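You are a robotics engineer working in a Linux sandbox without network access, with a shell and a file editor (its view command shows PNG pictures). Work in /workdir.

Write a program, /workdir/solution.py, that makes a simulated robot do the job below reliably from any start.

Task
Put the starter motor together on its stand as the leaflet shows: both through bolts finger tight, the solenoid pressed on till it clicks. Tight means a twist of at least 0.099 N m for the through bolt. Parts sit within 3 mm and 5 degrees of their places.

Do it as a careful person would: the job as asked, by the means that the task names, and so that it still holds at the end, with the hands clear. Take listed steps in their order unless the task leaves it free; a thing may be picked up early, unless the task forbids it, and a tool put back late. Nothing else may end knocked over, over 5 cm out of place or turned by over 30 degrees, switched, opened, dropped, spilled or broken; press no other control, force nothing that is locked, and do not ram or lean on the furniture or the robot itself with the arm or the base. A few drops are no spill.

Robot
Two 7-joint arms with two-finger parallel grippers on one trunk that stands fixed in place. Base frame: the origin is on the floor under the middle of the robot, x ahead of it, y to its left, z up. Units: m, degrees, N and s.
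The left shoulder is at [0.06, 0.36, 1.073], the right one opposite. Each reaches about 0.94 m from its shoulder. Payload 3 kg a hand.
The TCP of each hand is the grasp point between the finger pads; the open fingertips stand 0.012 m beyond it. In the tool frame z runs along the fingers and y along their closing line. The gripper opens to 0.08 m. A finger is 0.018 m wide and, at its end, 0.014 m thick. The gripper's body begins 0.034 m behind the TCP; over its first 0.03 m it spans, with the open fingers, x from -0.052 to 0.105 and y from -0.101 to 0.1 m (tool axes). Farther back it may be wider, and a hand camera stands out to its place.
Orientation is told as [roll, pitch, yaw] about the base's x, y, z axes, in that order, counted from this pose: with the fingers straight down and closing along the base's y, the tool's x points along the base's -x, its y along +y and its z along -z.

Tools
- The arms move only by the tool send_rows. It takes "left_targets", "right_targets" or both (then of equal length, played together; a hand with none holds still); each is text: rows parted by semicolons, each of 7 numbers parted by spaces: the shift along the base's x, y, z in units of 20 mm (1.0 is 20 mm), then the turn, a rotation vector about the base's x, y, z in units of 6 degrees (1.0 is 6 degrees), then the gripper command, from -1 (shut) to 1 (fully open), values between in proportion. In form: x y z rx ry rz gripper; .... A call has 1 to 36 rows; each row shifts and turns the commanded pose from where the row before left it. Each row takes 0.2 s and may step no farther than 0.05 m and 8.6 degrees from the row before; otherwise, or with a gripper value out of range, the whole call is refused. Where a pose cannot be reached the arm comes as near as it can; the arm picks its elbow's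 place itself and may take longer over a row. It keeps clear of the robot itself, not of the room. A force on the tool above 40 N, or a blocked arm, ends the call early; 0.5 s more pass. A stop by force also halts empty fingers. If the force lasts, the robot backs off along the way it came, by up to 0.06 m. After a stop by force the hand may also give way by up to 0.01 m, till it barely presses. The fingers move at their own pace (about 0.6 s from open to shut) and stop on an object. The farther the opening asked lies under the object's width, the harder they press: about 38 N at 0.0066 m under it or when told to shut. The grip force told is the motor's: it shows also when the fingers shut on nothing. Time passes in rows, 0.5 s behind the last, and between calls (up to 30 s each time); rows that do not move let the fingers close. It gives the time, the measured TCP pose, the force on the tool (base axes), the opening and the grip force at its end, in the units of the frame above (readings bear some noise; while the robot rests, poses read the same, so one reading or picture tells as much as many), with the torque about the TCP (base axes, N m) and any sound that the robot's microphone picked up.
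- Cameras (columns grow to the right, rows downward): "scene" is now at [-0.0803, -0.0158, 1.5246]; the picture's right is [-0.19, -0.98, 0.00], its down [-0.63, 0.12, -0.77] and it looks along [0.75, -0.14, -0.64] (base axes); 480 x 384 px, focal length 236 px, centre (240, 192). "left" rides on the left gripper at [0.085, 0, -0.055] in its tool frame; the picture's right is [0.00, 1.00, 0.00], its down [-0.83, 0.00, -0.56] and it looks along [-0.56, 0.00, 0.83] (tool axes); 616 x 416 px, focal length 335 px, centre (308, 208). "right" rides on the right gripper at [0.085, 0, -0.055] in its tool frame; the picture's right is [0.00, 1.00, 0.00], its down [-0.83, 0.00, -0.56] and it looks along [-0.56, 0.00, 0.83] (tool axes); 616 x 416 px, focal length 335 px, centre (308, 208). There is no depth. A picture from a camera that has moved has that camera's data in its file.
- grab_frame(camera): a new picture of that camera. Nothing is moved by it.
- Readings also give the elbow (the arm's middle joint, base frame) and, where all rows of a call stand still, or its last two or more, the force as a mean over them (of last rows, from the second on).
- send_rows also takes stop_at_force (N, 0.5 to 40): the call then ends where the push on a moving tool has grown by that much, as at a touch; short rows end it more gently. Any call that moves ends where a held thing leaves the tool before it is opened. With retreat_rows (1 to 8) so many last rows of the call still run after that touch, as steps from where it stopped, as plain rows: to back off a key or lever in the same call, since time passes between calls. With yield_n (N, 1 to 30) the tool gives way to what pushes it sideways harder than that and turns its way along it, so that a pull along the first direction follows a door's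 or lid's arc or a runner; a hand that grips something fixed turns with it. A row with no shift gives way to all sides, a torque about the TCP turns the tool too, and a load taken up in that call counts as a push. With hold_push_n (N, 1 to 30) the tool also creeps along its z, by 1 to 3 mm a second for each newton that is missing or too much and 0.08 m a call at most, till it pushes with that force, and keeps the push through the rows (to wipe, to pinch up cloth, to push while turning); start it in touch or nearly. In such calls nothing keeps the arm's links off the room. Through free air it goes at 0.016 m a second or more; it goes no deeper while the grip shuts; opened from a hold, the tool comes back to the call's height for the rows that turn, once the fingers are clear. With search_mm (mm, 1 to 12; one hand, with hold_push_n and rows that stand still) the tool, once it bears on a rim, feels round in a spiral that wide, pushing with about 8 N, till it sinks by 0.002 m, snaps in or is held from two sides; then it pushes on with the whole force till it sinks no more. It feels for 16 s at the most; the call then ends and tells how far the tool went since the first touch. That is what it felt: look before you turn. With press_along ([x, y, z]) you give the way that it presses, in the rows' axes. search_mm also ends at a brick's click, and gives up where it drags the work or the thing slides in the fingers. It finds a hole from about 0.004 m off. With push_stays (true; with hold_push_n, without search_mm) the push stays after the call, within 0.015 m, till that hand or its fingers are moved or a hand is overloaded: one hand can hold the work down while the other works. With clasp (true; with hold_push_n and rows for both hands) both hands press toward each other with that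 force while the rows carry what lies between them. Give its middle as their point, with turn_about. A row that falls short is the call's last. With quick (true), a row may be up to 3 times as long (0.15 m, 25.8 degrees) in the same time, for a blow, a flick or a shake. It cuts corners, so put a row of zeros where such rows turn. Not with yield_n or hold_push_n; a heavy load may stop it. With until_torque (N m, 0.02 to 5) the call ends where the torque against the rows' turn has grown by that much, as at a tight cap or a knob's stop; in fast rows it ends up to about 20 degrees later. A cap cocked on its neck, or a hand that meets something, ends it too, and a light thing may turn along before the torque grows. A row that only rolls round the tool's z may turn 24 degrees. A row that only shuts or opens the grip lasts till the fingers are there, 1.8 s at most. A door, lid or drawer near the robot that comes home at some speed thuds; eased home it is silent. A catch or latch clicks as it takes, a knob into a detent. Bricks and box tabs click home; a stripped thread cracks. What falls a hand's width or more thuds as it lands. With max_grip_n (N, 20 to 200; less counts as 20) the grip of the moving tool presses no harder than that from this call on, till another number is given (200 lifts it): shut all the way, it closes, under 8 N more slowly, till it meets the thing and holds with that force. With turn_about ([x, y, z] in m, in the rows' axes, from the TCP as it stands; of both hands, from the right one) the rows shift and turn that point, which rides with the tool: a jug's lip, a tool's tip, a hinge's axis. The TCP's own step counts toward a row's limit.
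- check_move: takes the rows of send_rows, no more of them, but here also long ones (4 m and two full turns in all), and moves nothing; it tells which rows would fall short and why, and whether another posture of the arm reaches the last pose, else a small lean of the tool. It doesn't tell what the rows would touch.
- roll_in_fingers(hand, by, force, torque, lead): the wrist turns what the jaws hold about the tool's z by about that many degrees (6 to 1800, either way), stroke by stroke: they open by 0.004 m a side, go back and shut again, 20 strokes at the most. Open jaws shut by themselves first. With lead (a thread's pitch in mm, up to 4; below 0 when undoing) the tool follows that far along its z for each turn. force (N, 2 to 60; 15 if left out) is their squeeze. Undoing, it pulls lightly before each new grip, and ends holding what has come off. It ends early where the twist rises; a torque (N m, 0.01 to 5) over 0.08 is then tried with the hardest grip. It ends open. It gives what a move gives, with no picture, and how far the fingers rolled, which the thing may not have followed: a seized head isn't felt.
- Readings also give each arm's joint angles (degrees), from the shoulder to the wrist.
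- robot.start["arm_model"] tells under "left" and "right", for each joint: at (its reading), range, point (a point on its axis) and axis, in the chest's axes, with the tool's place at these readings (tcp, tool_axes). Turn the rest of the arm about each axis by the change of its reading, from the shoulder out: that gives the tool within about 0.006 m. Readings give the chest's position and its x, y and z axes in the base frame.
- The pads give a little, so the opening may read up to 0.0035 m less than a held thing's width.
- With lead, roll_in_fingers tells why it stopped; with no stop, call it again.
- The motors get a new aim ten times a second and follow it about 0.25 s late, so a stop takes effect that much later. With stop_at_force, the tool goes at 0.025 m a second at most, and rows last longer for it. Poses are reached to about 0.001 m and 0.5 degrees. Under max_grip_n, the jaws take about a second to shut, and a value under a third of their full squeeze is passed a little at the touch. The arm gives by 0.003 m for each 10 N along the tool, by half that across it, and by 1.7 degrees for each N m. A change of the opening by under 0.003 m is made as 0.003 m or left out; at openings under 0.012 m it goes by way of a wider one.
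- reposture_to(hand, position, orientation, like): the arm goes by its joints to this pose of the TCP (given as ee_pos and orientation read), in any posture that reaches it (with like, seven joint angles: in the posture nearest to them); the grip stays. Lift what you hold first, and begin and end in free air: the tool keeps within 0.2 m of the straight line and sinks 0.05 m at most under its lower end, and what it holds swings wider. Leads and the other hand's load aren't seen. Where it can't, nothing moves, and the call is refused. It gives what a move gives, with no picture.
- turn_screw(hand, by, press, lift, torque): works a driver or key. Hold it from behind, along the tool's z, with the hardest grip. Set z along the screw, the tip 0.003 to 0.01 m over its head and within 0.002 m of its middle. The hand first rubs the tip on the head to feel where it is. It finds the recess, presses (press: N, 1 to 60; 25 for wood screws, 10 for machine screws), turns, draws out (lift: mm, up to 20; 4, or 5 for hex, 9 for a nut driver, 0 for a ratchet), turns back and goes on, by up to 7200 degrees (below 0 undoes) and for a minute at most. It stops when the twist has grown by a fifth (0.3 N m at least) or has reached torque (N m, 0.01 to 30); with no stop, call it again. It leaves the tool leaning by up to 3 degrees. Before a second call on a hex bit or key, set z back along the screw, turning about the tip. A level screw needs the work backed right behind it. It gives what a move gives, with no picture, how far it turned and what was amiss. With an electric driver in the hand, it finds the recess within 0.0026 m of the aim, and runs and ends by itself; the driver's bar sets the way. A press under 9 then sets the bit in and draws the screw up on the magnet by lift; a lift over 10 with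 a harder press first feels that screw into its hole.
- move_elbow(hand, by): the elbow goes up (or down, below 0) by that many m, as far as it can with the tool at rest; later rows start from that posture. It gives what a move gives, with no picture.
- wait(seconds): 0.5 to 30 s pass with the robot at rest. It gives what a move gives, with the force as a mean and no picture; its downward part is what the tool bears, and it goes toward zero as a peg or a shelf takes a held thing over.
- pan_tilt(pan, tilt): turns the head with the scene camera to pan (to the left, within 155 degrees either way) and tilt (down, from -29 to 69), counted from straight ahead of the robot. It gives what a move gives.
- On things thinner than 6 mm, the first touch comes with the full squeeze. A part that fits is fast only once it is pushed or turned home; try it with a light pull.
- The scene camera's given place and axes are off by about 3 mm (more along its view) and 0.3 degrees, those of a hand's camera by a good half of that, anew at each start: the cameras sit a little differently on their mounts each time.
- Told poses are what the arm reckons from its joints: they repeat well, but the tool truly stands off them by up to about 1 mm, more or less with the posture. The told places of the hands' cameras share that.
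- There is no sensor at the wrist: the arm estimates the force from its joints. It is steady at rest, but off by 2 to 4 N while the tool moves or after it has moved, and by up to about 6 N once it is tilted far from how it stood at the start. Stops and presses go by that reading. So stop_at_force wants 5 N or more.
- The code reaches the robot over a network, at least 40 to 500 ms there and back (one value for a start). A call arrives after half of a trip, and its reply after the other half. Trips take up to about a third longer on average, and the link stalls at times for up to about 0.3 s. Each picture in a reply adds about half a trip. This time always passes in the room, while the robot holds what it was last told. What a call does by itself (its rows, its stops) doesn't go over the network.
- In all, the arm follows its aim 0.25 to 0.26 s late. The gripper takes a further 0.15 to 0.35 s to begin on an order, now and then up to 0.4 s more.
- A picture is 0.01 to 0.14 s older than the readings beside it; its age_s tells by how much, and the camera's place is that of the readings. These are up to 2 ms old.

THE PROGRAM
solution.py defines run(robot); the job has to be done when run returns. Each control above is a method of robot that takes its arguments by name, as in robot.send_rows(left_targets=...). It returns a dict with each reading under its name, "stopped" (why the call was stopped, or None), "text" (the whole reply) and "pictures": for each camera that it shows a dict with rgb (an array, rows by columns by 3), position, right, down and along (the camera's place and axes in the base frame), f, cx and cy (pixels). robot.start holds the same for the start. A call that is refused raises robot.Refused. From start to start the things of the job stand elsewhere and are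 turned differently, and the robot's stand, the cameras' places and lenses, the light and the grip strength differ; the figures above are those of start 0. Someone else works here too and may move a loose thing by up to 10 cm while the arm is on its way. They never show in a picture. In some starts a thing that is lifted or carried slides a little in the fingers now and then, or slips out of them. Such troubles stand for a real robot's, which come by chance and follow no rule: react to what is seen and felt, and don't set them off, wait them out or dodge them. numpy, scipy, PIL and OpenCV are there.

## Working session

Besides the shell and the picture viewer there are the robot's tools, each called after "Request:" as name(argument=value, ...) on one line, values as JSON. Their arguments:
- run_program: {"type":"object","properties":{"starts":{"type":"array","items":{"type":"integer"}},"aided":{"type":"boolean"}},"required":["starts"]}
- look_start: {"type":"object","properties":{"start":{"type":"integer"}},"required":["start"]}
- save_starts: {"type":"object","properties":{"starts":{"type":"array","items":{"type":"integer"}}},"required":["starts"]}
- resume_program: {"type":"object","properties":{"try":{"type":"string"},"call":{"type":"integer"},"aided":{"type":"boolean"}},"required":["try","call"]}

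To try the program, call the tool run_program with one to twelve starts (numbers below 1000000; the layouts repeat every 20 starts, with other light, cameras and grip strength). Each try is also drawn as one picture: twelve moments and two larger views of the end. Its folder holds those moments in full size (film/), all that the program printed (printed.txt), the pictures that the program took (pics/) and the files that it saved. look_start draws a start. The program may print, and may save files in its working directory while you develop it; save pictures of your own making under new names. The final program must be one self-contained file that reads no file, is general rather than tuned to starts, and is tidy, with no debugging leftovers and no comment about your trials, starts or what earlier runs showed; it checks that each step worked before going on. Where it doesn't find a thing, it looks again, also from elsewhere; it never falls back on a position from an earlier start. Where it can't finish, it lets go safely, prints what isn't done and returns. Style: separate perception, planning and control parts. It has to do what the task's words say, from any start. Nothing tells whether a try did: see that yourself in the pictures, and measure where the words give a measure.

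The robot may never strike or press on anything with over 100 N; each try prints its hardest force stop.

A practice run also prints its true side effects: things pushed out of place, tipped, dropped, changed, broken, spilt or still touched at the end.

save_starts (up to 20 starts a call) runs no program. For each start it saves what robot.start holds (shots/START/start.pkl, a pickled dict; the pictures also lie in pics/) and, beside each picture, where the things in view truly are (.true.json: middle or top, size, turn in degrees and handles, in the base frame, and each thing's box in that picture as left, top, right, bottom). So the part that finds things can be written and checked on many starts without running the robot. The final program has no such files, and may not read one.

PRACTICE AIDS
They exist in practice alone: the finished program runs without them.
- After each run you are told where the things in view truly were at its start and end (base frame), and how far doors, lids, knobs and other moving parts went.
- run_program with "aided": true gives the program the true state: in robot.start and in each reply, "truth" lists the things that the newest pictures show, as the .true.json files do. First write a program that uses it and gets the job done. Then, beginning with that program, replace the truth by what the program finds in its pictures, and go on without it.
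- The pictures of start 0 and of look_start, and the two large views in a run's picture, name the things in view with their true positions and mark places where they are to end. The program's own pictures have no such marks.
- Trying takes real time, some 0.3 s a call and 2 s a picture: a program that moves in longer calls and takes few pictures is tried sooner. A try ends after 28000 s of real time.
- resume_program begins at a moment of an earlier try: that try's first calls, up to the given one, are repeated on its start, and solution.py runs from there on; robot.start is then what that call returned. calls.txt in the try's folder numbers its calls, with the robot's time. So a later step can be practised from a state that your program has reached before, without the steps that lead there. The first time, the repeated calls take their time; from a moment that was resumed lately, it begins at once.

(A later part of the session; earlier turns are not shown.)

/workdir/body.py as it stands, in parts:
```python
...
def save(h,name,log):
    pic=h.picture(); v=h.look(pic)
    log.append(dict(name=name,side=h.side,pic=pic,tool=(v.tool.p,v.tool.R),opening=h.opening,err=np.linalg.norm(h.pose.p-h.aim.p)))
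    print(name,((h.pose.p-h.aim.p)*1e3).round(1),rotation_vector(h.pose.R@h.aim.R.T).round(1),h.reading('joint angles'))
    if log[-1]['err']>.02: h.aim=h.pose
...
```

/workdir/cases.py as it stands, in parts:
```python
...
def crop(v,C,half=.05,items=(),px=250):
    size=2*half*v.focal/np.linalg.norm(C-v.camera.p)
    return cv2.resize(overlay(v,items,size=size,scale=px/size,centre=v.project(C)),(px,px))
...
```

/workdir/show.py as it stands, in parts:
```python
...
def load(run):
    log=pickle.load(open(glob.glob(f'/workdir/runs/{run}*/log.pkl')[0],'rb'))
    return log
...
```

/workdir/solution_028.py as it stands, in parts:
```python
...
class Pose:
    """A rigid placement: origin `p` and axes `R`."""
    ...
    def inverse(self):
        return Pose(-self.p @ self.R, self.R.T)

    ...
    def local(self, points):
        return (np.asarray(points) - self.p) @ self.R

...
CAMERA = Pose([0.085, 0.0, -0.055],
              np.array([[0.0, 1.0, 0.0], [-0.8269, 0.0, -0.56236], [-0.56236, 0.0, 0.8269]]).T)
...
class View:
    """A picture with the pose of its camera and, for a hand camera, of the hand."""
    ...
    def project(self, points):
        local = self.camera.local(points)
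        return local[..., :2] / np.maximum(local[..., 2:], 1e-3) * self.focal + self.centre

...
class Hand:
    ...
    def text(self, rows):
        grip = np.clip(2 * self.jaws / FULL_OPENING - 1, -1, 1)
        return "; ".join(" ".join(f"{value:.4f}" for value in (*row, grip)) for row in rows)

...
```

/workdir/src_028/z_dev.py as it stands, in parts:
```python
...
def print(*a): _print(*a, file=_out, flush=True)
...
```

Request:
run_program(starts=[70,71,72,73,74,75,76,77,78,79,80,81])

```text
start 70: the program ran to its end; ended at 1386 s after 484 calls; force stops 0; side effects: none; picture: runs/028_start70/film.png
truly, at the start (base frame, m): pinion drive middle [0.577, 0.05, 0.763], turned -79.0 degrees; ring gear middle [0.672, 0.032, 0.752], turned -87.0 degrees; planet carrier middle [0.86, 0.06, 0.79], turned -90.0 degrees; planet gear middle [0.679, -0.17, 0.746], turned -71.0 degrees; planet gear middle [0.653, -0.042, 0.746], turned -110.0 degrees; planet gear middle [0.628, -0.22, 0.746], turned -113.0 degrees; gear cover middle [0.769, 0.143, 0.749], turned -107.0 degrees; armature middle [0.86, 0.14, 0.798], turned -90.0 degrees; field yoke middle [0.782, -0.271, 0.774], turned -61.0 degrees; brush holder middle [0.786, 0.022, 0.748], turned -70.0 degrees; end cover middle [0.638, -0.398, 0.755], turned -56.0 degrees; solenoid plunger middle [0.86, -0.305, 0.77], turned -90.0 degrees; through bolt middle [0.857, -0.36, 0.812], turned -90.0 degrees; through bolt middle [0.863, -0.415, 0.812], turned -90.0 degrees; solenoid middle [0.67, -0.272, 0.777], turned -101.0 degrees; starter nose housing middle [0.77, -0.142, 0.79], turned -90.0 degrees
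truly, at the end (base frame, m): ring gear middle [0.77, -0.12, 0.838], turned -116.0 degrees; gear cover middle [0.77, -0.12, 0.856], turned -122.0 degrees; armature middle [0.771, -0.12, 0.889], turned -112.0 degrees; field yoke middle [0.77, -0.12, 0.887], turned -113.0 degrees; brush holder middle [0.77, -0.12, 0.925], turned -90.0 degrees; end cover middle [0.77, -0.12, 0.939], turned -89.0 degrees; solenoid plunger middle [0.77, -0.179, 0.835], turned -31.0 degrees; through bolt middle [0.729, -0.12, 0.89], turned -96.0 degrees; solenoid middle [0.77, -0.178, 0.863], turned -88.0 degrees
planet gear: something has been moved; trying again.
The starter motor is assembled.

start 71: the program ran to its end; ended at 1328 s after 536 calls; force stops 0; side effects: none; picture: runs/028_start71/film.png
truly, at the start (base frame, m): pinion drive middle [0.649, 0.053, 0.763], turned -92.0 degrees; ring gear middle [0.62, 0.131, 0.752], turned -122.0 degrees; planet carrier middle [0.86, 0.06, 0.79], turned -90.0 degrees; planet gear middle [0.616, -0.05, 0.746], turned -76.0 degrees; planet gear middle [0.677, -0.162, 0.746], turned -99.0 degrees; planet gear middle [0.653, -0.118, 0.746], turned -101.0 degrees; gear cover middle [0.766, 0.189, 0.749], turned -104.0 degrees; armature middle [0.86, 0.14, 0.798], turned -90.0 degrees; field yoke middle [0.746, -0.282, 0.774], turned -65.0 degrees; brush holder middle [0.731, 0.012, 0.748], turned -59.0 degrees; end cover middle [0.616, -0.377, 0.755], turned -121.0 degrees; solenoid plunger middle [0.86, -0.305, 0.77], turned -90.0 degrees; through bolt middle [0.857, -0.36, 0.812], turned -90.0 degrees; through bolt middle [0.863, -0.415, 0.812], turned -90.0 degrees; solenoid middle [0.632, -0.239, 0.777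], turned -117.0 degrees; starter nose housing middle [0.77, -0.142, 0.79], turned -90.0 degrees
truly, at the end (base frame, m): ring gear middle [0.771, -0.12, 0.838], turned -144.0 degrees; gear cover middle [0.771, -0.121, 0.856], turned -118.0 degrees; armature middle [0.771, -0.121, 0.889], turned -112.0 degrees; field yoke middle [0.771, -0.12, 0.887], turned -50.0 degrees; brush holder middle [0.771, -0.12, 0.925], turned -90.0 degrees; end cover middle [0.77, -0.12, 0.939], turned -90.0 degrees; solenoid plunger middle [0.771, -0.178, 0.835], turned -23.0 degrees; through bolt middle [0.729, -0.121, 0.89], turned -98.0 degrees; through bolt middle [0.811, -0.12, 0.89], turned -90.0 degrees; solenoid middle [0.77, -0.178, 0.863], turned -89.0 degrees
planet carrier: it slipped out of the fingers; trying again.
planet gear: something has been moved; trying again.
The starter motor is assembled.

start 72: the program ran to its end; ended at 1146 s after 446 calls; force stops 0; side effects: none; picture: runs/028_start72/film.png
truly, at the start (base frame, m): pinion drive middle [0.571, -0.089, 0.763], turned -101.0 degrees; ring gear middle [0.601, 0.174, 0.752], turned -89.0 degrees; planet carrier middle [0.86, 0.06, 0.79], turned -90.0 degrees; planet gear middle [0.624, -0.061, 0.746], turned -81.0 degrees; planet gear middle [0.663, -0.198, 0.746], turned -54.0 degrees; planet gear middle [0.668, -0.072, 0.746], turned -121.0 degrees; gear cover middle [0.633, 0.043, 0.749], turned -75.0 degrees; armature middle [0.86, 0.14, 0.798], turned -90.0 degrees; field yoke middle [0.772, -0.267, 0.774], turned -94.0 degrees; brush holder middle [0.737, 0.028, 0.748], turned -101.0 degrees; end cover middle [0.651, -0.363, 0.755], turned -72.0 degrees; solenoid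 plunger middle [0.86, -0.305, 0.77], turned -90.0 degrees; through bolt middle [0.857, -0.36, 0.812], turned -90.0 degrees; through bolt middle [0.863, -0.415, 0.812], turned -90.0 degrees; solenoid middle [0.621, -0.267, 0.777], turned -125.0 degrees; starter nose housing middle [0.77, -0.142, 0.79], turned -90.0 degrees
truly, at the end (base frame, m): ring gear middle [0.77, -0.121, 0.838], turned -115.0 degrees; gear cover middle [0.77, -0.121, 0.856], turned -104.0 degrees; armature middle [0.771, -0.121, 0.889], turned -112.0 degrees; field yoke middle [0.77, -0.121, 0.887], turned -34.0 degrees; brush holder middle [0.77, -0.121, 0.925], turned -90.0 degrees; end cover middle [0.77, -0.121, 0.939], turned -90.0 degrees; solenoid plunger middle [0.77, -0.178, 0.835], turned -22.0 degrees; through bolt middle [0.811, -0.12, 0.89], turned -80.0 degrees; through bolt middle [0.729, -0.121, 0.89], turned -112.0 degrees; solenoid middle [0.77, -0.178, 0.863], turned -89.0 degrees
The starter motor is assembled.

start 73: the program ran to its end; ended at 1579 s after 572 calls; force stops 0; side effects: none; picture: runs/028_start73/film.png
truly, at the start (base frame, m): pinion drive middle [0.667, 0.026, 0.763], turned -101.0 degrees; ring gear middle [0.591, 0.083, 0.752], turned -80.0 degrees; planet carrier middle [0.86, 0.06, 0.79], turned -90.0 degrees; planet gear middle [0.684, -0.061, 0.746], turned -116.0 degrees; planet gear middle [0.573, -0.165, 0.746], turned -66.0 degrees; planet gear middle [0.652, -0.212, 0.746], turned -129.0 degrees; gear cover middle [0.763, 0.192, 0.749], turned -97.0 degrees; armature middle [0.86, 0.14, 0.798], turned -90.0 degrees; field yoke middle [0.731, -0.279, 0.774], turned -109.0 degrees; brush holder middle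 [0.76, 0.024, 0.748], turned -114.0 degrees; end cover middle [0.745, -0.418, 0.755], turned -87.0 degrees; solenoid plunger middle [0.86, -0.305, 0.77], turned -90.0 degrees; through bolt middle [0.857, -0.36, 0.812], turned -90.0 degrees; through bolt middle [0.863, -0.415, 0.812], turned -90.0 degrees; solenoid middle [0.602, -0.265, 0.777], turned -85.0 degrees; starter nose housing middle [0.77, -0.142, 0.79], turned -90.0 degrees
truly, at the end (base frame, m): ring gear middle [0.771, -0.12, 0.838], turned -102.0 degrees; gear cover middle [0.77, -0.119, 0.856], turned -118.0 degrees; armature middle [0.771, -0.119, 0.889], turned -112.0 degrees; field yoke middle [0.771, -0.119, 0.887], turned -79.0 degrees; brush holder middle [0.771, -0.119, 0.925], turned -90.0 degrees; end cover middle [0.771, -0.12, 0.939], turned -90.0 degrees; solenoid plunger middle [0.771, -0.178, 0.835], turned -23.0 degrees; through bolt middle [0.73, -0.121, 0.89], turned -123.0 degrees; solenoid middle [0.771, -0.178, 0.863], turned -90.0 degrees
planet gear: it is hard to get at and has been looked at again; trying again.
solenoid: it is not turned as in the leaflet; trying again.
The starter motor is assembled.

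start 74: the program ran to its end; ended at 1168 s after 476 calls; force stops 1, the hardest at 40 N; side effects: none; picture: runs/028_start74/film.png
truly, at the start (base frame, m): pinion drive middle [0.589, 0.052, 0.763], turned -70.0 degrees; ring gear middle [0.594, 0.154, 0.752], turned -70.0 degrees; planet carrier middle [0.86, 0.06, 0.79], turned -90.0 degrees; planet gear middle [0.665, -0.158, 0.746], turned -119.0 degrees; planet gear middle [0.579, -0.112, 0.746], turned -88.0 degrees; planet gear middle [0.657, -0.09, 0.746], turned -112.0 degrees; gear cover middle [0.733, 0.18, 0.749], turned -66.0 degrees; armature middle [0.86, 0.14, 0.798], turned -90.0 degrees; field yoke middle [0.75, -0.313, 0.774], turned -77.0 degrees; brush holder middle [0.674, 0.025, 0.748], turned -61.0 degrees; end cover middle [0.701, -0.418, 0.755], turned -107.0 degrees; solenoid plunger middle [0.86, -0.305, 0.77], turned -90.0 degrees; through bolt middle [0.857, -0.36, 0.812], turned -90.0 degrees; through bolt middle [0.863, -0.415, 0.812], turned -90.0 degrees; solenoid middle [0.597, -0.279, 0.777], turned -114.0 degrees; starter nose housing middle [0.77, -0.142, 0.79], turned -90.0 degrees
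truly, at the end (base frame, m): ring gear middle [0.77, -0.121, 0.838], turned -97.0 degrees; gear cover middle [0.771, -0.121, 0.856], turned -80.0 degrees; armature middle [0.771, -0.121, 0.889], turned -116.0 degrees; field yoke middle [0.771, -0.121, 0.887], turned -62.0 degrees; brush holder middle [0.771, -0.121, 0.925], turned -88.0 degrees; end cover middle [0.77, -0.121, 0.939], turned -90.0 degrees; solenoid plunger middle [0.77, -0.179, 0.835], turned -38.0 degrees; through bolt middle [0.729, -0.121, 0.89], turned -132.0 degrees; through bolt middle [0.811, -0.121, 0.89], turned -108.0 degrees; solenoid middle [0.77, -0.179, 0.863], turned -89.0 degrees
planet gear: something has been moved; trying again.
The starter motor is assembled.

start 75: the program ran to its end; ended at 1402 s after 500 calls; force stops 0; side effects: none; picture: runs/028_start75/film.png
truly, at the start (base frame, m): pinion drive middle [0.674, 0.026, 0.763], turned -104.0 degrees; ring gear middle [0.589, 0.136, 0.752], turned -79.0 degrees; planet carrier middle [0.86, 0.06, 0.79], turned -90.0 degrees; planet gear middle [0.603, -0.008, 0.746], turned -74.0 degrees; planet gear middle [0.635, -0.055, 0.746], turned -67.0 degrees; planet gear middle [0.671, -0.11, 0.746], turned -117.0 degrees; gear cover middle [0.741, 0.199, 0.749], turned -78.0 degrees; armature middle [0.86, 0.14, 0.798], turned -90.0 degrees; field yoke middle [0.739, -0.308, 0.774], turned -115.0 degrees; brush holder middle [0.766, 0.026, 0.748], turned -101.0 degrees; end cover middle [0.615, -0.385, 0.755], turned -59.0 degrees; solenoid plunger middle [0.86, -0.305, 0.77], turned -90.0 degrees; through bolt middle [0.857, -0.36, 0.812], turned -90.0 degrees; through bolt middle [0.863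, -0.415, 0.812], turned -90.0 degrees; solenoid middle [0.638, -0.26, 0.777], turned -107.0 degrees; starter nose housing middle [0.77, -0.142, 0.79], turned -90.0 degrees
truly, at the end (base frame, m): ring gear middle [0.771, -0.12, 0.838], turned -108.0 degrees; gear cover middle [0.772, -0.121, 0.856], turned -92.0 degrees; armature middle [0.772, -0.121, 0.889], turned -112.0 degrees; field yoke middle [0.772, -0.121, 0.887], turned -97.0 degrees; brush holder middle [0.772, -0.121, 0.925], turned -89.0 degrees; end cover middle [0.771, -0.121, 0.939], turned -89.0 degrees; solenoid plunger middle [0.772, -0.178, 0.835], turned -38.0 degrees; through bolt middle [0.812, -0.12, 0.89], turned -74.0 degrees; through bolt middle [0.73, -0.121, 0.89], turned -134.0 degrees; solenoid middle [0.771, -0.178, 0.863], turned -89.0 degrees
field yoke: it slipped out of the fingers; trying again.
The starter motor is assembled.

start 76: the program ran to its end; ended at 1325 s after 500 calls; force stops 0; side effects: none; picture: runs/028_start76/film.png
truly, at the start (base frame, m): pinion drive middle [0.653, 0.049, 0.763], turned -119.0 degrees; ring gear middle [0.629, 0.169, 0.752], turned -74.0 degrees; planet carrier middle [0.86, 0.06, 0.79], turned -90.0 degrees; planet gear middle [0.608, -0.08, 0.746], turned -104.0 degrees; planet gear middle [0.634, -0.25, 0.746], turned -82.0 degrees; planet gear middle [0.678, -0.274, 0.746], turned -124.0 degrees; gear cover middle [0.771, 0.173, 0.749], turned -72.0 degrees; armature middle [0.86, 0.14, 0.798], turned -90.0 degrees; field yoke middle [0.754, -0.262, 0.774], turned -85.0 degrees; brush holder middle [0.756, 0.059, 0.748], turned -99.0 degrees; end cover middle [0.656, -0.419, 0.755], turned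 -88.0 degrees; solenoid plunger middle [0.86, -0.305, 0.77], turned -90.0 degrees; through bolt middle [0.857, -0.36, 0.812], turned -90.0 degrees; through bolt middle [0.863, -0.415, 0.812], turned -90.0 degrees; solenoid middle [0.67, -0.188, 0.777], turned -80.0 degrees; starter nose housing middle [0.77, -0.142, 0.79], turned -90.0 degrees
truly, at the end (base frame, m): ring gear middle [0.77, -0.12, 0.838], turned -102.0 degrees; gear cover middle [0.77, -0.12, 0.856], turned -94.0 degrees; armature middle [0.77, -0.119, 0.889], turned -112.0 degrees; field yoke middle [0.77, -0.12, 0.887], turned -115.0 degrees; brush holder middle [0.771, -0.12, 0.925], turned -90.0 degrees; end cover middle [0.771, -0.12, 0.939], turned -90.0 degrees; solenoid plunger middle [0.771, -0.178, 0.835], turned -22.0 degrees; through bolt middle [0.811, -0.12, 0.89], turned -92.0 degrees; through bolt middle [0.729, -0.121, 0.89], turned -100.0 degrees; solenoid middle [0.771, -0.178, 0.863], turned -89.0 degrees
The starter motor is assembled.

start 77: the program ran to its end; ended at 1382 s after 504 calls; force stops 0; side effects: none; picture: runs/028_start77/film.png
truly, at the start (base frame, m): pinion drive middle [0.593, 0.008, 0.763], turned -60.0 degrees; ring gear middle [0.601, 0.176, 0.752], turned -94.0 degrees; planet carrier middle [0.86, 0.06, 0.79], turned -90.0 degrees; planet gear middle [0.622, -0.086, 0.746], turned -108.0 degrees; planet gear middle [0.655, -0.021, 0.746], turned -110.0 degrees; planet gear middle [0.663, -0.256, 0.746], turned -100.0 degrees; gear cover middle [0.778, 0.191, 0.749], turned -79.0 degrees; armature middle [0.86, 0.14, 0.798], turned -90.0 degrees; field yoke middle [0.754, -0.305, 0.774], turned -107.0 degrees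; brush holder middle [0.76, 0.043, 0.748], turned -72.0 degrees; end cover middle [0.77, -0.407, 0.755], turned -110.0 degrees; solenoid plunger middle [0.86, -0.305, 0.77], turned -90.0 degrees; through bolt middle [0.857, -0.36, 0.812], turned -90.0 degrees; through bolt middle [0.863, -0.415, 0.812], turned -90.0 degrees; solenoid middle [0.633, -0.329, 0.777], turned -120.0 degrees; starter nose housing middle [0.77, -0.142, 0.79], turned -90.0 degrees
truly, at the end (base frame, m): ring gear middle [0.77, -0.12, 0.838], turned -124.0 degrees; gear cover middle [0.77, -0.12, 0.856], turned -93.0 degrees; armature middle [0.77, -0.12, 0.889], turned -112.0 degrees; field yoke middle [0.769, -0.12, 0.887], turned -92.0 degrees; brush holder middle [0.77, -0.119, 0.925], turned -90.0 degrees; end cover middle [0.77, -0.12, 0.939], turned -90.0 degrees; solenoid plunger middle [0.771, -0.178, 0.835], turned -22.0 degrees; through bolt middle [0.729, -0.121, 0.89], turned -88.0 degrees; through bolt middle [0.811, -0.12, 0.89], turned -89.0 degrees; solenoid middle [0.771, -0.178, 0.863], turned -91.0 degrees
planet gear: it is hard to get at and has been looked at again; trying again.
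solenoid: it is not turned as in the leaflet; trying again.
solenoid: it is not turned as in the leaflet; trying again.
The starter motor is assembled.

start 78: the program ran to its end; ended at 1369 s after 502 calls; force stops 0; side effects: none; picture: runs/028_start78/film.png
truly, at the start (base frame, m): pinion drive middle [0.666, 0.067, 0.763], turned -94.0 degrees; ring gear middle [0.609, 0.149, 0.752], turned -68.0 degrees; planet carrier middle [0.86, 0.06, 0.79], turned -90.0 degrees; planet gear middle [0.617, -0.018, 0.746], turned -92.0 degrees; planet gear middle [0.682, -0.008, 0.746], turned -68.0 degrees; planet gear middle [0.68, -0.267, 0.746], turned -125.0 degrees; gear cover middle [0.763, 0.198, 0.749], turned -62.0 degrees; armature middle [0.86, 0.14, 0.798], turned -90.0 degrees; field yoke middle [0.779, -0.281, 0.774], turned -60.0 degrees; brush holder middle [0.765, 0.014, 0.748], turned -73.0 degrees; end cover middle [0.659, -0.386, 0.755], turned -124.0 degrees; solenoid plunger middle [0.86, -0.305, 0.77], turned -90.0 degrees; through bolt middle [0.857, -0.36, 0.812], turned -90.0 degrees; through bolt middle [0.863, -0.415, 0.812], turned -90.0 degrees; solenoid middle [0.606, -0.236, 0.777], turned -56.0 degrees; starter nose housing middle [0.77, -0.142, 0.79], turned -90.0 degrees
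truly, at the end (base frame, m): ring gear middle [0.771, -0.12, 0.838], turned -98.0 degrees; gear cover middle [0.771, -0.121, 0.856], turned -103.0 degrees; armature middle [0.771, -0.121, 0.889], turned -115.0 degrees; field yoke middle [0.771, -0.12, 0.887], turned -15.0 degrees; brush holder middle [0.771, -0.12, 0.925], turned -90.0 degrees; end cover middle [0.771, -0.121, 0.939], turned -91.0 degrees; solenoid plunger middle [0.77, -0.179, 0.835], turned -38.0 degrees; through bolt middle [0.811, -0.121, 0.89], turned -111.0 degrees; through bolt middle [0.729, -0.121, 0.89], turned -96.0 degrees; solenoid middle [0.771, -0.179, 0.863], turned -90.0 degrees
gear cover: it slipped out of the fingers; trying again.
The starter motor is assembled.

start 79: the program ran to its end; ended at 1168 s after 466 calls; force stops 0; side effects: none; picture: runs/028_start79/film.png
truly, at the start (base frame, m): pinion drive middle [0.621, 0.016, 0.763], turned -73.0 degrees; ring gear middle [0.635, 0.146, 0.752], turned -75.0 degrees; planet carrier middle [0.86, 0.06, 0.79], turned -90.0 degrees; planet gear middle [0.681, -0.048, 0.746], turned -92.0 degrees; planet gear middle [0.583, -0.101, 0.746], turned -111.0 degrees; planet gear middle [0.663, -0.107, 0.746], turned -118.0 degrees; gear cover middle [0.761, 0.148, 0.749], turned -128.0 degrees; armature middle [0.86, 0.14, 0.798], turned -90.0 degrees; field yoke middle [0.7, -0.263, 0.774], turned -83.0 degrees; brush holder middle [0.753, 0.013, 0.748], turned -102.0 degrees; end cover middle [0.727, -0.415, 0.755], turned -61.0 degrees; solenoid plunger middle [0.86, -0.305, 0.77], turned -90.0 degrees; through bolt middle [0.857, -0.36, 0.812], turned -90.0 degrees; through bolt middle [0.863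, -0.415, 0.812], turned -90.0 degrees; solenoid middle [0.578, -0.27, 0.777], turned -89.0 degrees; starter nose housing middle [0.77, -0.142, 0.79], turned -90.0 degrees
truly, at the end (base frame, m): ring gear middle [0.771, -0.12, 0.838], turned -105.0 degrees; gear cover middle [0.771, -0.12, 0.856], turned -143.0 degrees; armature middle [0.771, -0.12, 0.889], turned -113.0 degrees; field yoke middle [0.771, -0.12, 0.887], turned -91.0 degrees; brush holder middle [0.77, -0.12, 0.925], turned -91.0 degrees; end cover middle [0.771, -0.12, 0.939], turned -89.0 degrees; solenoid plunger middle [0.771, -0.179, 0.835], turned -38.0 degrees; through bolt middle [0.729, -0.121, 0.89], turned -94.0 degrees; through bolt middle [0.811, -0.12, 0.89], turned -92.0 degrees; solenoid middle [0.771, -0.179, 0.863], turned -89.0 degrees
The starter motor is assembled.

start 80: the program ran to its end; ended at 856 s after 426 calls; force stops 0; side effects: none; picture: runs/028_start80/film.png
truly, at the start (base frame, m): pinion drive middle [0.632, 0.039, 0.763], turned -73.0 degrees; ring gear middle [0.625, 0.135, 0.752], turned -65.0 degrees; planet carrier middle [0.86, 0.06, 0.79], turned -90.0 degrees; planet gear middle [0.647, -0.058, 0.746], turned -114.0 degrees; planet gear middle [0.646, -0.137, 0.746], turned -81.0 degrees; planet gear middle [0.592, -0.172, 0.746], turned -63.0 degrees; gear cover middle [0.759, 0.185, 0.749], turned -62.0 degrees; armature middle [0.86, 0.14, 0.798], turned -90.0 degrees; field yoke middle [0.79, -0.313, 0.774], turned -78.0 degrees; brush holder middle [0.754, 0.044, 0.748], turned -117.0 degrees; end cover middle [0.727, -0.399, 0.755], turned -88.0 degrees; solenoid plunger middle [0.86, -0.305, 0.77],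 turned -90.0 degrees; through bolt middle [0.857, -0.36, 0.812], turned -90.0 degrees; through bolt middle [0.863, -0.415, 0.812], turned -90.0 degrees; solenoid middle [0.651, -0.316, 0.777], turned -65.0 degrees; starter nose housing middle [0.77, -0.142, 0.79], turned -90.0 degrees
truly, at the end (base frame, m): ring gear middle [0.77, -0.119, 0.838], turned -93.0 degrees; planet carrier middle [0.771, -0.119, 0.804], turned -101.0 degrees; planet gear middle [0.767, -0.105, 0.843], turned -136.0 degrees; planet gear middle [0.784, -0.121, 0.843], turned -89.0 degrees; planet gear middle [0.761, -0.13, 0.843], turned -36.0 degrees; gear cover middle [0.759, 0.185, 0.749], turned -62.0 degrees; armature middle [0.86, 0.14, 0.798], turned -90.0 degrees; field yoke middle [0.79, -0.313, 0.774], turned -78.0 degrees; brush holder middle [0.754, 0.044, 0.748], turned -117.0 degrees; end cover middle [0.727, -0.399, 0.755], turned -88.0 degrees; solenoid plunger middle [0.86, -0.305, 0.77], turned -90.0 degrees; through bolt middle [0.857, -0.36, 0.812], turned -90.0 degrees; through bolt middle [0.863, -0.415, 0.812], turned -90.0 degrees; solenoid middle [0.651, -0.316, 0.777], turned -65.0 degrees
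pinion drive: something has been moved; trying again.
planet carrier: it slipped out of the fingers; trying again.
planet gear: it is not in its seat; trying again.
Stopped: no hand can get at the planet gear.
Not done: planet gear not in place, gear cover not in place, armature not in place, field yoke not in place, brush holder not in place, end cover not in place, through bolt not in place, through bolt not in place, solenoid plunger not in place, solenoid not in place, through bolts not tight, solenoid not clicked home.

start 81: the program ran to its end; ended at 1309 s after 469 calls; force stops 0; side effects: none; picture: runs/028_start81/film.png
truly, at the start (base frame, m): pinion drive middle [0.601, 0.001, 0.763], turned -86.0 degrees; ring gear middle [0.617, 0.12, 0.752], turned -104.0 degrees; planet carrier middle [0.86, 0.06, 0.79], turned -90.0 degrees; planet gear middle [0.684, -0.183, 0.746], turned -69.0 degrees; planet gear middle [0.713, 0.002, 0.746], turned -109.0 degrees; planet gear middle [0.625, -0.087, 0.746], turned -107.0 degrees; gear cover middle [0.74, 0.161, 0.749], turned -97.0 degrees; armature middle [0.86, 0.14, 0.798], turned -90.0 degrees; field yoke middle [0.707, -0.296, 0.774], turned -115.0 degrees; brush holder middle [0.778, 0.04, 0.748], turned -95.0 degrees; end cover middle [0.715, -0.405, 0.755], turned -107.0 degrees; solenoid plunger middle [0.86, -0.305, 0.77], turned -90.0 degrees; through bolt middle [0.857, -0.36, 0.812], turned -90.0 degrees; through bolt middle [0.863, -0.415, 0.812], turned -90.0 degrees; solenoid middle [0.579, -0.297, 0.777], turned -77.0 degrees; starter nose housing middle [0.77, -0.142, 0.79], turned -90.0 degrees
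truly, at the end (base frame, m): ring gear middle [0.771, -0.12, 0.838], turned -126.0 degrees; gear cover middle [0.771, -0.12, 0.856], turned -111.0 degrees; armature middle [0.772, -0.12, 0.889], turned -113.0 degrees; field yoke middle [0.772, -0.12, 0.887], turned -114.0 degrees; brush holder middle [0.771, -0.12, 0.925], turned -90.0 degrees; end cover middle [0.771, -0.12, 0.939], turned -89.0 degrees; solenoid plunger middle [0.771, -0.179, 0.835], turned -22.0 degrees; through bolt middle [0.811, -0.12, 0.89], turned -104.0 degrees; through bolt middle [0.729, -0.121, 0.89], turned -103.0 degrees; solenoid middle [0.771, -0.178, 0.863], turned -89.0 degrees
The starter motor is assembled.
```

```bash
cd /workdir; python3 endcheck.py 028; ls runs/028_start80; ls runs/028_start80/pics | tail -30; cat show.py
```

```text
028_start70 4 ['cover 0.44 heads -4.9(0.51) -4.9(0.48)', 'cover 0.48 heads -5.3(0.64) -5.7(0.60)']
028_start71 4 ['cover 0.63 heads -4.8(0.82) -5.3(0.71)', 'cover 0.17 heads 0.0(0.25) 6.7(0.28)']
028_start72 6 ['cover 0.56 heads -4.1(0.73) -4.9(0.68)', 'cover 0.53 heads -4.8(0.71) -4.9(0.68)']
028_start73 8 ['cover 0.49 heads -4.7(0.61) -5.3(0.61)', 'cover 0.49 heads -4.6(0.62) -5.1(0.60)']
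028_start74 3 ['cover 0.45 heads -6.0(0.75) -7.9(0.81)', 'cover 0.29 heads 4.4(0.20) 5.3(0.45)']
028_start75 6 ['cover 0.48 heads -4.6(0.66) -6.4(0.41)', 'cover 0.51 heads -5.3(0.61) -4.3(0.69)']
028_start76 3 ['cover 0.55 heads -5.4(0.73) -5.2(0.62)', 'cover 0.24 heads 2.9(0.18) 5.4(0.44)']
028_start77 10 ['cover 0.48 heads -4.0(0.55) -4.9(0.63)', 'cover 0.47 heads -5.1(0.51) -4.9(0.60)']
028_start78 6 ['cover 0.65 heads -3.4(0.87) -4.8(0.81)', 'cover 0.59 heads -4.7(0.73) -4.6(0.62)']
028_start79 5 ['cover 0.56 heads -4.9(0.73) -5.3(0.63)', 'cover 0.57 heads -5.1(0.71) -5.2(0.69)']
028_start80 0 []
028_start81 1 ['cover 0.44 heads -5.4(0.62) -5.4(0.63)']
calls.txt
film
film.png
pics
printed.txt
solution.py
430_right.json
430_right.png
432_right.json
432_right.png
434_right.json
434_right.png
436_right.json
436_right.png
438_right.json
438_right.png
440_right.json
440_right.png
442_right.json
442_right.png
447_left.json
447_left.png
450_left.json
450_left.png
457_left.json
457_left.png
459_left.json
459_left.png
463_left.json
463_left.png
467_right.json
467_right.png
469_right.json
469_right.png
471_right.json
471_right.png
exec(open('/workdir/dev.py').read())
SH={p.name:p.shape for p in [leaflet()[0]]+leaflet()[1]}
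def load(run):
    log=pickle.load(open(glob.glob(f'/workdir/runs/{run}*/log.pkl')[0],'rb'))
    return log
def mkview(e):
    if e['pic']['rgb'].ndim<3: e['pic']['rgb']=cv2.imdecode(e['pic']['rgb'],1)
    return View(e['pic'],Pose(*e['cam']),Pose(*e['tool']),e['opening'])
def draw(e,scale=1.3,fits=True):
    v=mkview(e); im=cv2.resize((255*(v.rgb/255)**0.8).astype('u1')[...,::-1].copy(),None,fx=scale,fy=scale,interpolation=cv2.INTER_CUBIC)
    for f in e['fits'] if fits else ():
        P,_=visible_edges(SH[f['name']],Pose(*f['pose']),v,(),spacing=5)
        for u in (v.project(P)+.5)*scale-.5: cv2.circle(im,tuple((u*16).astype(int).tolist()),12,(0,255,0),-1,cv2.LINE_AA,4)
    return im[::-1,::-1].copy()
if __name__=='__main__':
    log=load(sys.argv[1]); ids=[int(a) for a in sys.argv[2].split(',')]; sc=float(sys.argv[3]) if len(sys.argv)>3 else 1.2
    w=int(sys.argv[4]) if len(sys.argv)>4 else 616
    ims=[draw(log[i],sc,'-n' not in sys.argv) for i in ids]; ims=[a[:,int((616-w)/2*sc):int((616-w)/2*sc)+int(w*sc)] for a in ims]
    mont(ims,'v/a.png',None,1,min(len(ids),max(1,int(1600/(w*sc)))),[str(i) for i in ids])
```

View /workdir/runs/028_start80/film.png

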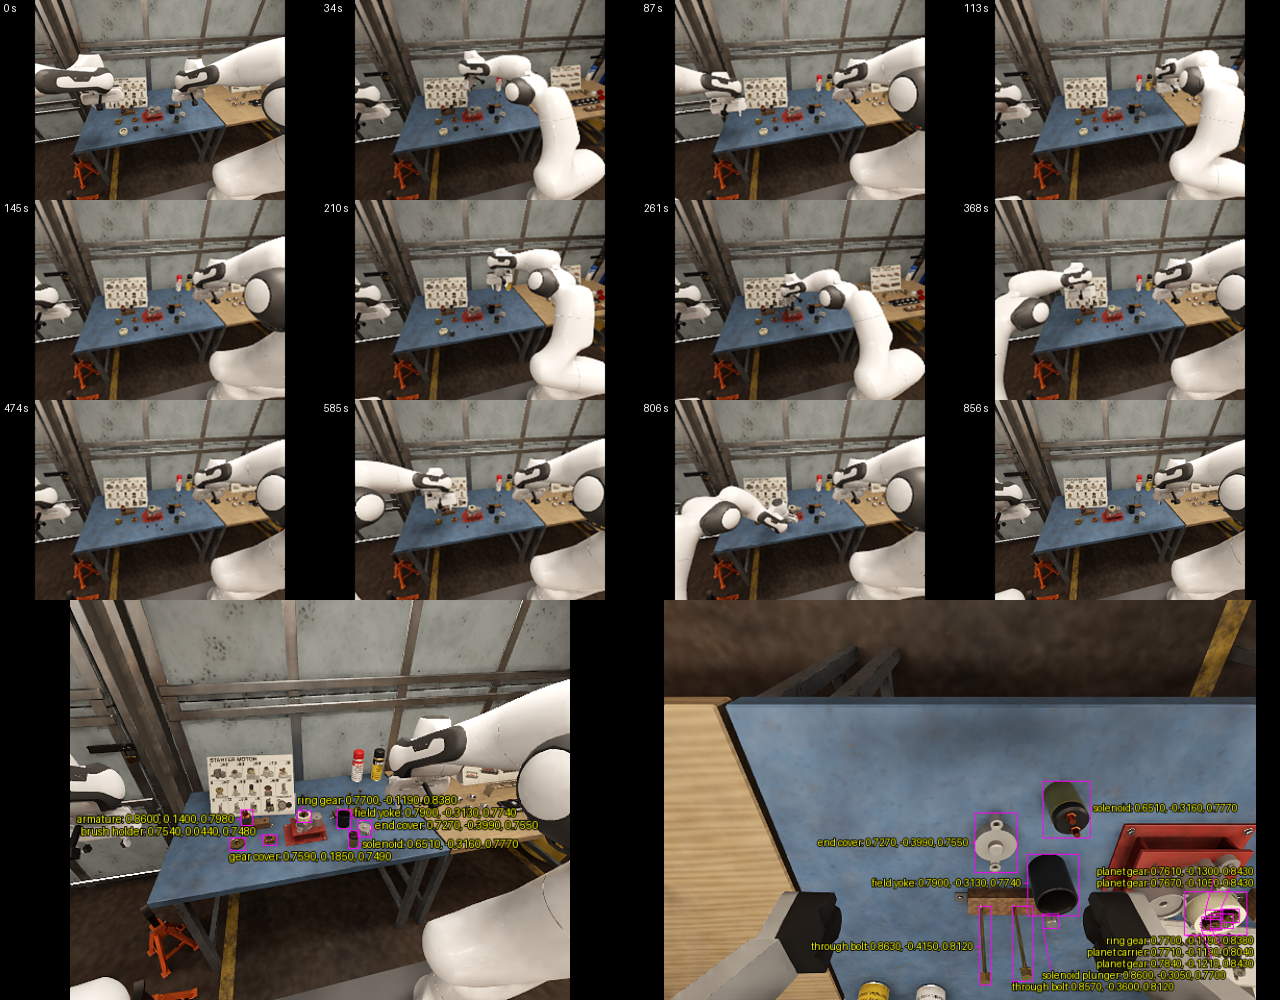

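```bash
cd /workdir && cat runs/028_start80/calls.txt | cut -c1-150 | awk 'NR>95' | grep -v "send_rows\|check_move" | head -150; cat mont.py; cat endcheck.py
```

```text
97 236.0 s reposture_to
100 240.6 s grab_frame
102 243.8 s grab_frame
109 257.1 s grab_frame
111 259.3 s grab_frame
113 261.2 s grab_frame
121 272.1 s grab_frame
125 278.1 s grab_frame
127 281.5 s grab_frame
134 295.3 s grab_frame
136 297.7 s grab_frame
147 310.9 s grab_frame
149 313.2 s grab_frame
159 325.0 s grab_frame
164 336.2 s grab_frame
166 340.0 s grab_frame
168 343.9 s grab_frame
170 347.9 s grab_frame
180 366.1 s grab_frame
182 368.6 s grab_frame
186 378.1 s grab_frame
188 380.6 s grab_frame
190 384.0 s grab_frame
192 386.6 s grab_frame
196 410.5 s grab_frame
198 414.0 s grab_frame
200 417.5 s grab_frame
204 423.3 s grab_frame
206 427.1 s grab_frame
208 431.2 s grab_frame
210 435.1 s grab_frame
217 449.8 s grab_frame
219 451.9 s grab_frame
221 453.8 s grab_frame
223 455.7 s grab_frame
227 463.6 s grab_frame
230 475.1 s reposture_to
233 479.1 s grab_frame
235 482.3 s grab_frame
242 495.1 s grab_frame
244 497.3 s grab_frame
246 499.1 s grab_frame
248 500.9 s grab_frame
258 512.6 s grab_frame
262 519.2 s grab_frame
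264 522.2 s grab_frame
271 534.3 s grab_frame
273 536.5 s grab_frame
285 550.6 s grab_frame
287 554.2 s grab_frame
289 557.5 s grab_frame
291 560.8 s grab_frame
293 567.0 s grab_frame
295 570.3 s grab_frame
297 573.6 s grab_frame
301 585.0 s grab_frame
303 587.5 s grab_frame
307 597.0 s grab_frame
309 599.5 s grab_frame
311 602.9 s grab_frame
313 605.4 s grab_frame
317 620.3 s grab_frame
319 623.8 s grab_frame
321 627.4 s grab_frame
325 638.0 s grab_frame
327 641.5 s grab_frame
329 645.0 s grab_frame
331 651.5 s grab_frame
333 655.0 s grab_frame
335 658.6 s grab_frame
337 665.2 s grab_frame
339 668.8 s grab_frame
341 672.3 s grab_frame
345 682.6 s grab_frame
347 685.9 s grab_frame
349 689.2 s grab_frame
353 697.9 s grab_frame
355 701.6 s grab_frame
357 704.9 s grab_frame
359 708.0 s grab_frame
362 718.8 s reposture_to
364 722.4 s grab_frame
366 725.9 s grab_frame
368 729.4 s grab_frame
371 736.9 s reposture_to
373 741.5 s grab_frame
375 745.0 s grab_frame
377 748.6 s grab_frame
379 756.1 s grab_frame
381 759.6 s grab_frame
383 763.1 s grab_frame
385 769.6 s grab_frame
387 773.2 s grab_frame
389 776.7 s grab_frame
391 782.6 s grab_frame
393 785.9 s grab_frame
395 789.2 s grab_frame
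400 802.6 s grab_frame
402 805.8 s grab_frame
409 818.1 s grab_frame
411 820.3 s grab_frame
415 825.0 s grab_frame
419 837.5 s grab_frame
421 840.8 s grab_frame
423 844.1 s grab_frame
426 855.6 s reposture_to
import cv2,numpy as np,sys
def mont(files,out,crop=None,scale=2,cols=3,labels=None):
    ims=[]
    for i,f in enumerate(files):
        a=cv2.imread(f) if isinstance(f,str) else f
        if crop: 
            h,w=a.shape[:2]; a=a[h//2-crop[1]//2:h//2+crop[1]//2,w//2-crop[0]//2:w//2+crop[0]//2]
        a=cv2.resize(a,None,fx=scale,fy=scale,interpolation=cv2.INTER_CUBIC)
        t=labels[i] if labels else (f.split('/')[-1] if isinstance(f,str) else '')
        cv2.putText(a,t,(4,16),0,0.55,(0,255,255),1,cv2.LINE_AA)
        ims.append(a)
    while len(ims)%cols: ims.append(ims[0]*0)
    cv2.imwrite(out,np.vstack([np.hstack(ims[i:i+cols]) for i in range(0,len(ims),cols)]))
"""endcheck.py RUN: for each start, crops of the motor from the program's own last pictures, and the bolt heads' height over the end cover"""
import sys, glob, json, numpy as np, cv2
from PIL import Image, ImageDraw
exec(open('solution_025.py').read())
tiles=[]
for d in sorted(glob.glob('runs/%s_start*'%sys.argv[1])):
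    fs=sorted(glob.glob(d+'/pics/*.json'))[-19:]
    views=[]
    for f in fs:
        j=json.load(open(f)); j['rgb']=np.array(Image.open(f[:-4]+'png').convert('RGB'))
        R=Rotation.from_matrix(np.array([j[k] for k in('right','down','along')]).T).as_matrix()
        v=View(j,Pose(j['position'],R)); v.file=f; v.tool=v.camera@CAMERA.inverse(); v.opening=.08
        views.append(v)
    heads=np.array([[.729,-.12,.957],[.811,-.12,.957],[.77,-.12,.96]])
    good=[v for v in views if v.shows(heads,12).all() and v.camera.local(heads)[:,2].min()>.03]
    good.sort(key=lambda v:np.linalg.norm(v.camera.p-heads[2]))
    out=[]
    for v in good[:2]:
        c=measure_resting(END_COVER,upright((.7705,-.12,.924)),[v],4*MM,(),(3,3,2,.3,.3,2))
        r=[]
        for x in (-1,1):
            ear=upright(c.pose.apply([x*.041,0,-.096]))
            h=measure_head(ear,[v],[(END_COVER,c.pose)])
            r.append('%.1f(%.2f)'%((h.pose.p[2]-ear.p[2])*1e3,h.support))
        out.append('cover %.2f heads %s'%(c.support,' '.join(r)))
    print(d[5:],len(good),out)
    row=[]
    for v,c,half in ((good[0] if good else views[-1],(.77,-.12,.945),.065),(views[-1],(.77,-.16,.885),.085)):
        px=v.project(np.array(c)); s=half*v.focal/np.linalg.norm(v.camera.p-c)
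        im=Image.fromarray(v.rgb.astype('uint8')).crop((int(px[0]-s),int(px[1]-s),int(px[0]+s),int(px[1]+s))).resize((300,300),Image.LANCZOS).rotate(180)
        ImageDraw.Draw(im).text((3,3),d.split('start')[1],fill='yellow'); row.append(im)
    tiles.append(row)
W=Image.new('RGB',(300*5,600*((len(tiles)+4)//5)))
for i,(a,b) in enumerate(tiles): W.paste(a,(i%5*300,i//5*600)); W.paste(b,(i%5*300,i//5*600+300))
W.save('v/end.png')
```

View /workdir/v/end.png

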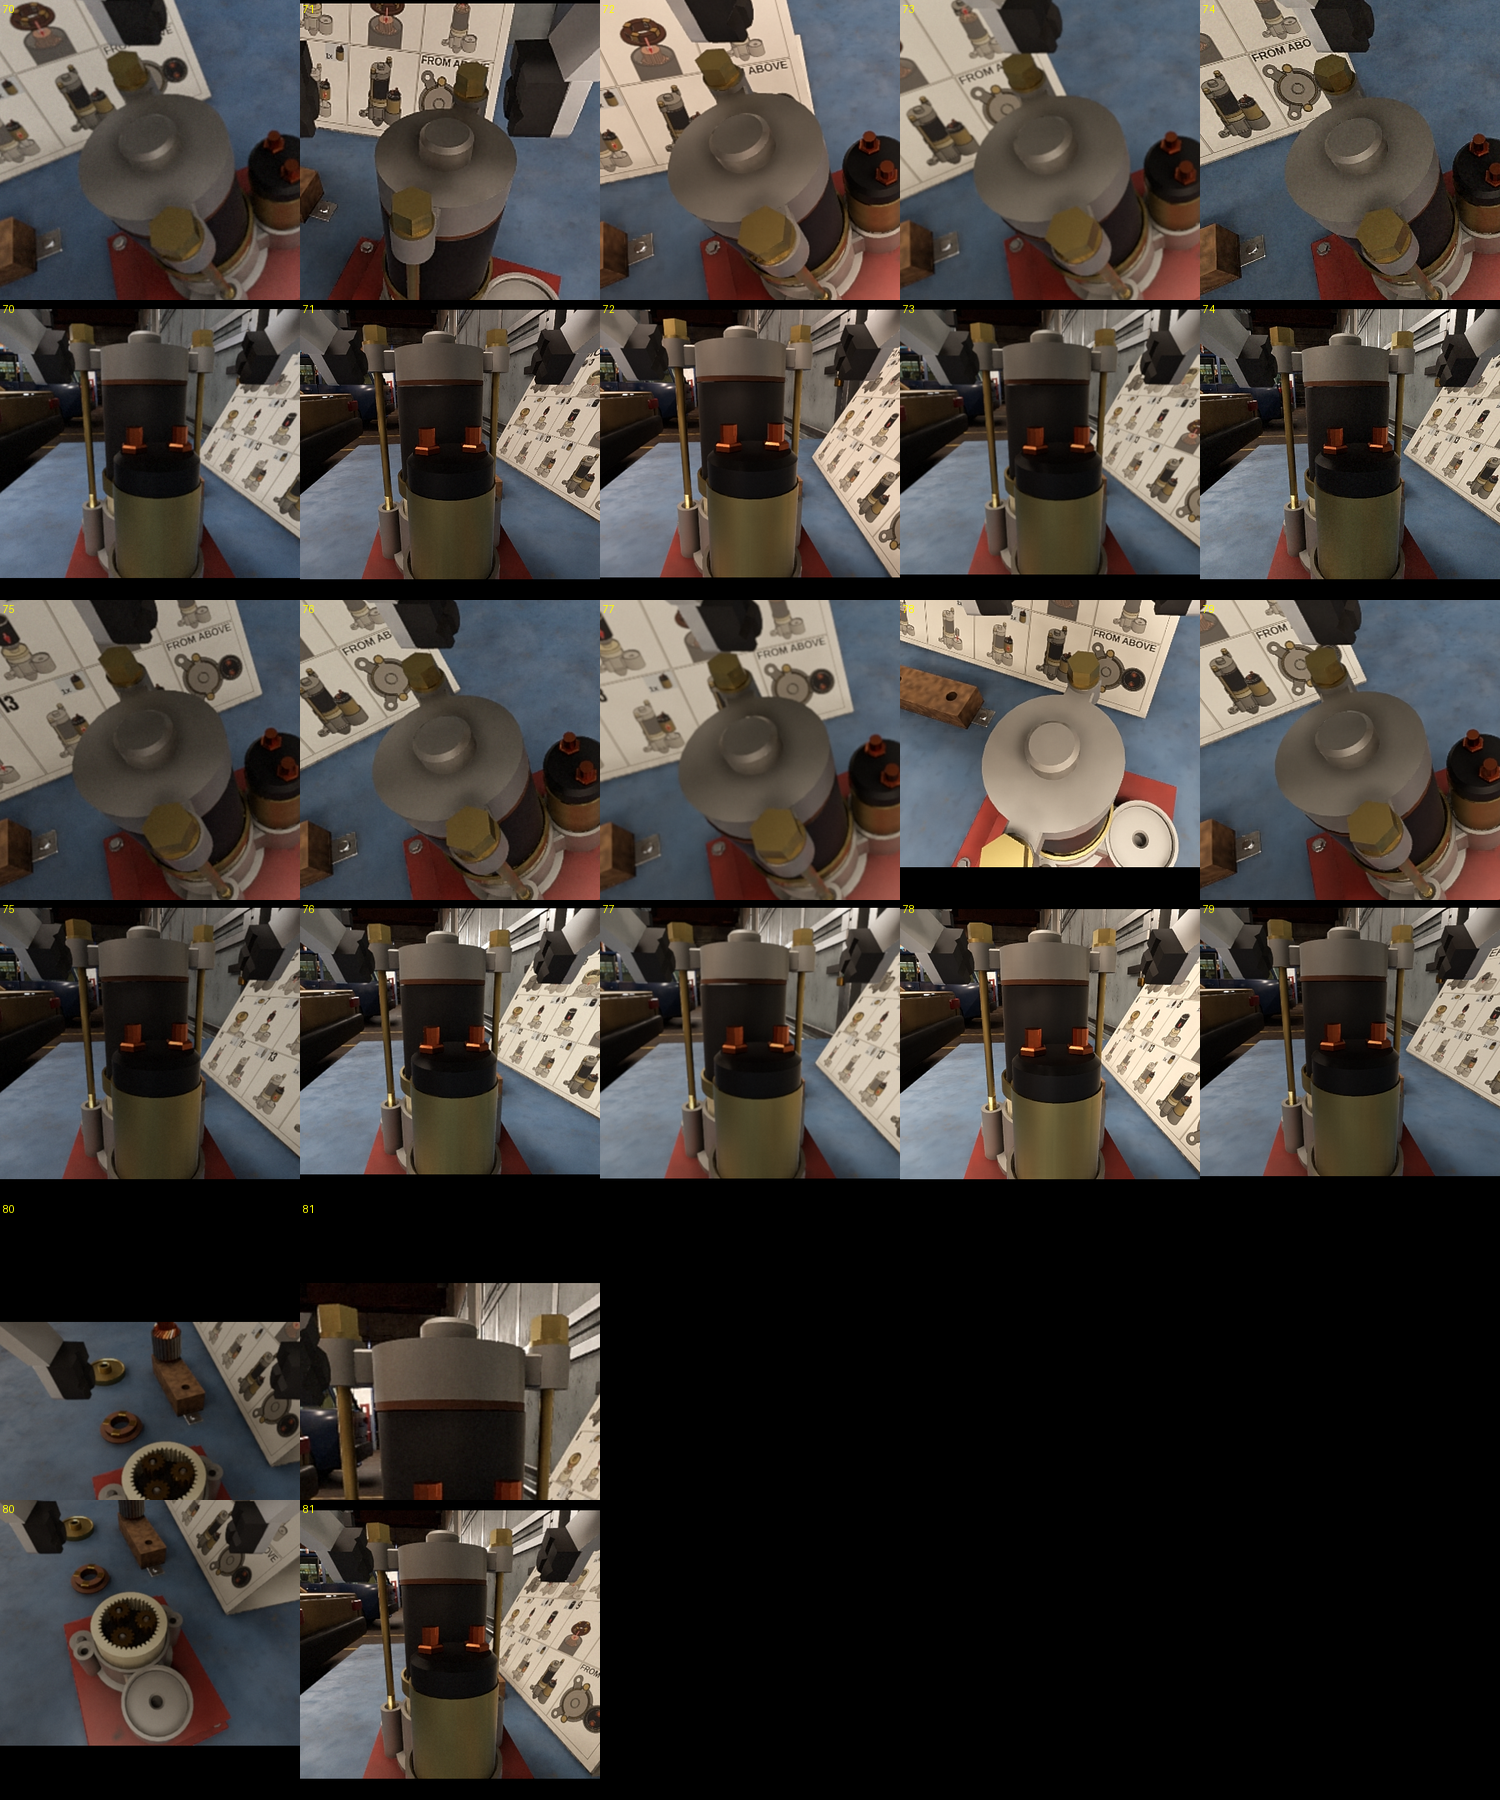

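```bash
cd /workdir && cat > t18.py <<'E'
import sys, glob, json, numpy as np, cv2
from PIL import Image, ImageDraw
exec(open('solution_028.py').read())
def loadview(f):
    j=json.load(open(f)); j['rgb']=np.array(Image.open(f[:-4]+'png').convert('RGB'))
    R=Rotation.from_matrix(np.array([j[k] for k in('right','down','along')]).T).as_matrix()
    v=View(j,Pose(j['position'],R)); v.file=f; v.tool=v.camera@CAMERA.inverse(); v.opening=.08
    return v
d=sys.argv[1]; c=np.array([.771,-.119,.845]); tiles=[]
lo,hi=int(sys.argv[2]),int(sys.argv[3])
for f in sorted(glob.glob(d+'/pics/*.json')):
    n=int(f.split('/')[-1][:3])
    if 'scene' in f or not lo<=n<=hi: continue
    v=loadview(f); dist=np.linalg.norm(v.camera.p-c)
    if dist<.25 and v.camera.local(c)[2]>.03:
        px=v.project(c)
        if (px>0).all() and (px<v.size).all():
            s=.04*v.focal/dist
            im=Image.fromarray((255*(v.rgb/255)**.6).astype('uint8')).crop((int(px[0]-s),int(px[1]-s),int(px[0]+s),int(px[1]+s))).resize((260,260),Image.LANCZOS).rotate(180)
            ImageDraw.Draw(im).text((3,3),f.split('/')[-1],fill='yellow'); tiles.append(im)
print(len(tiles))
W=Image.new('RGB',(260*6,260*((len(tiles)+5)//6)))
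for i,a in enumerate(tiles): W.paste(a,(i%6*260,i//6*260))
W.save('v/a.png')
E
python3 t18.py runs/028_start80 180 480
```

```text
32
```

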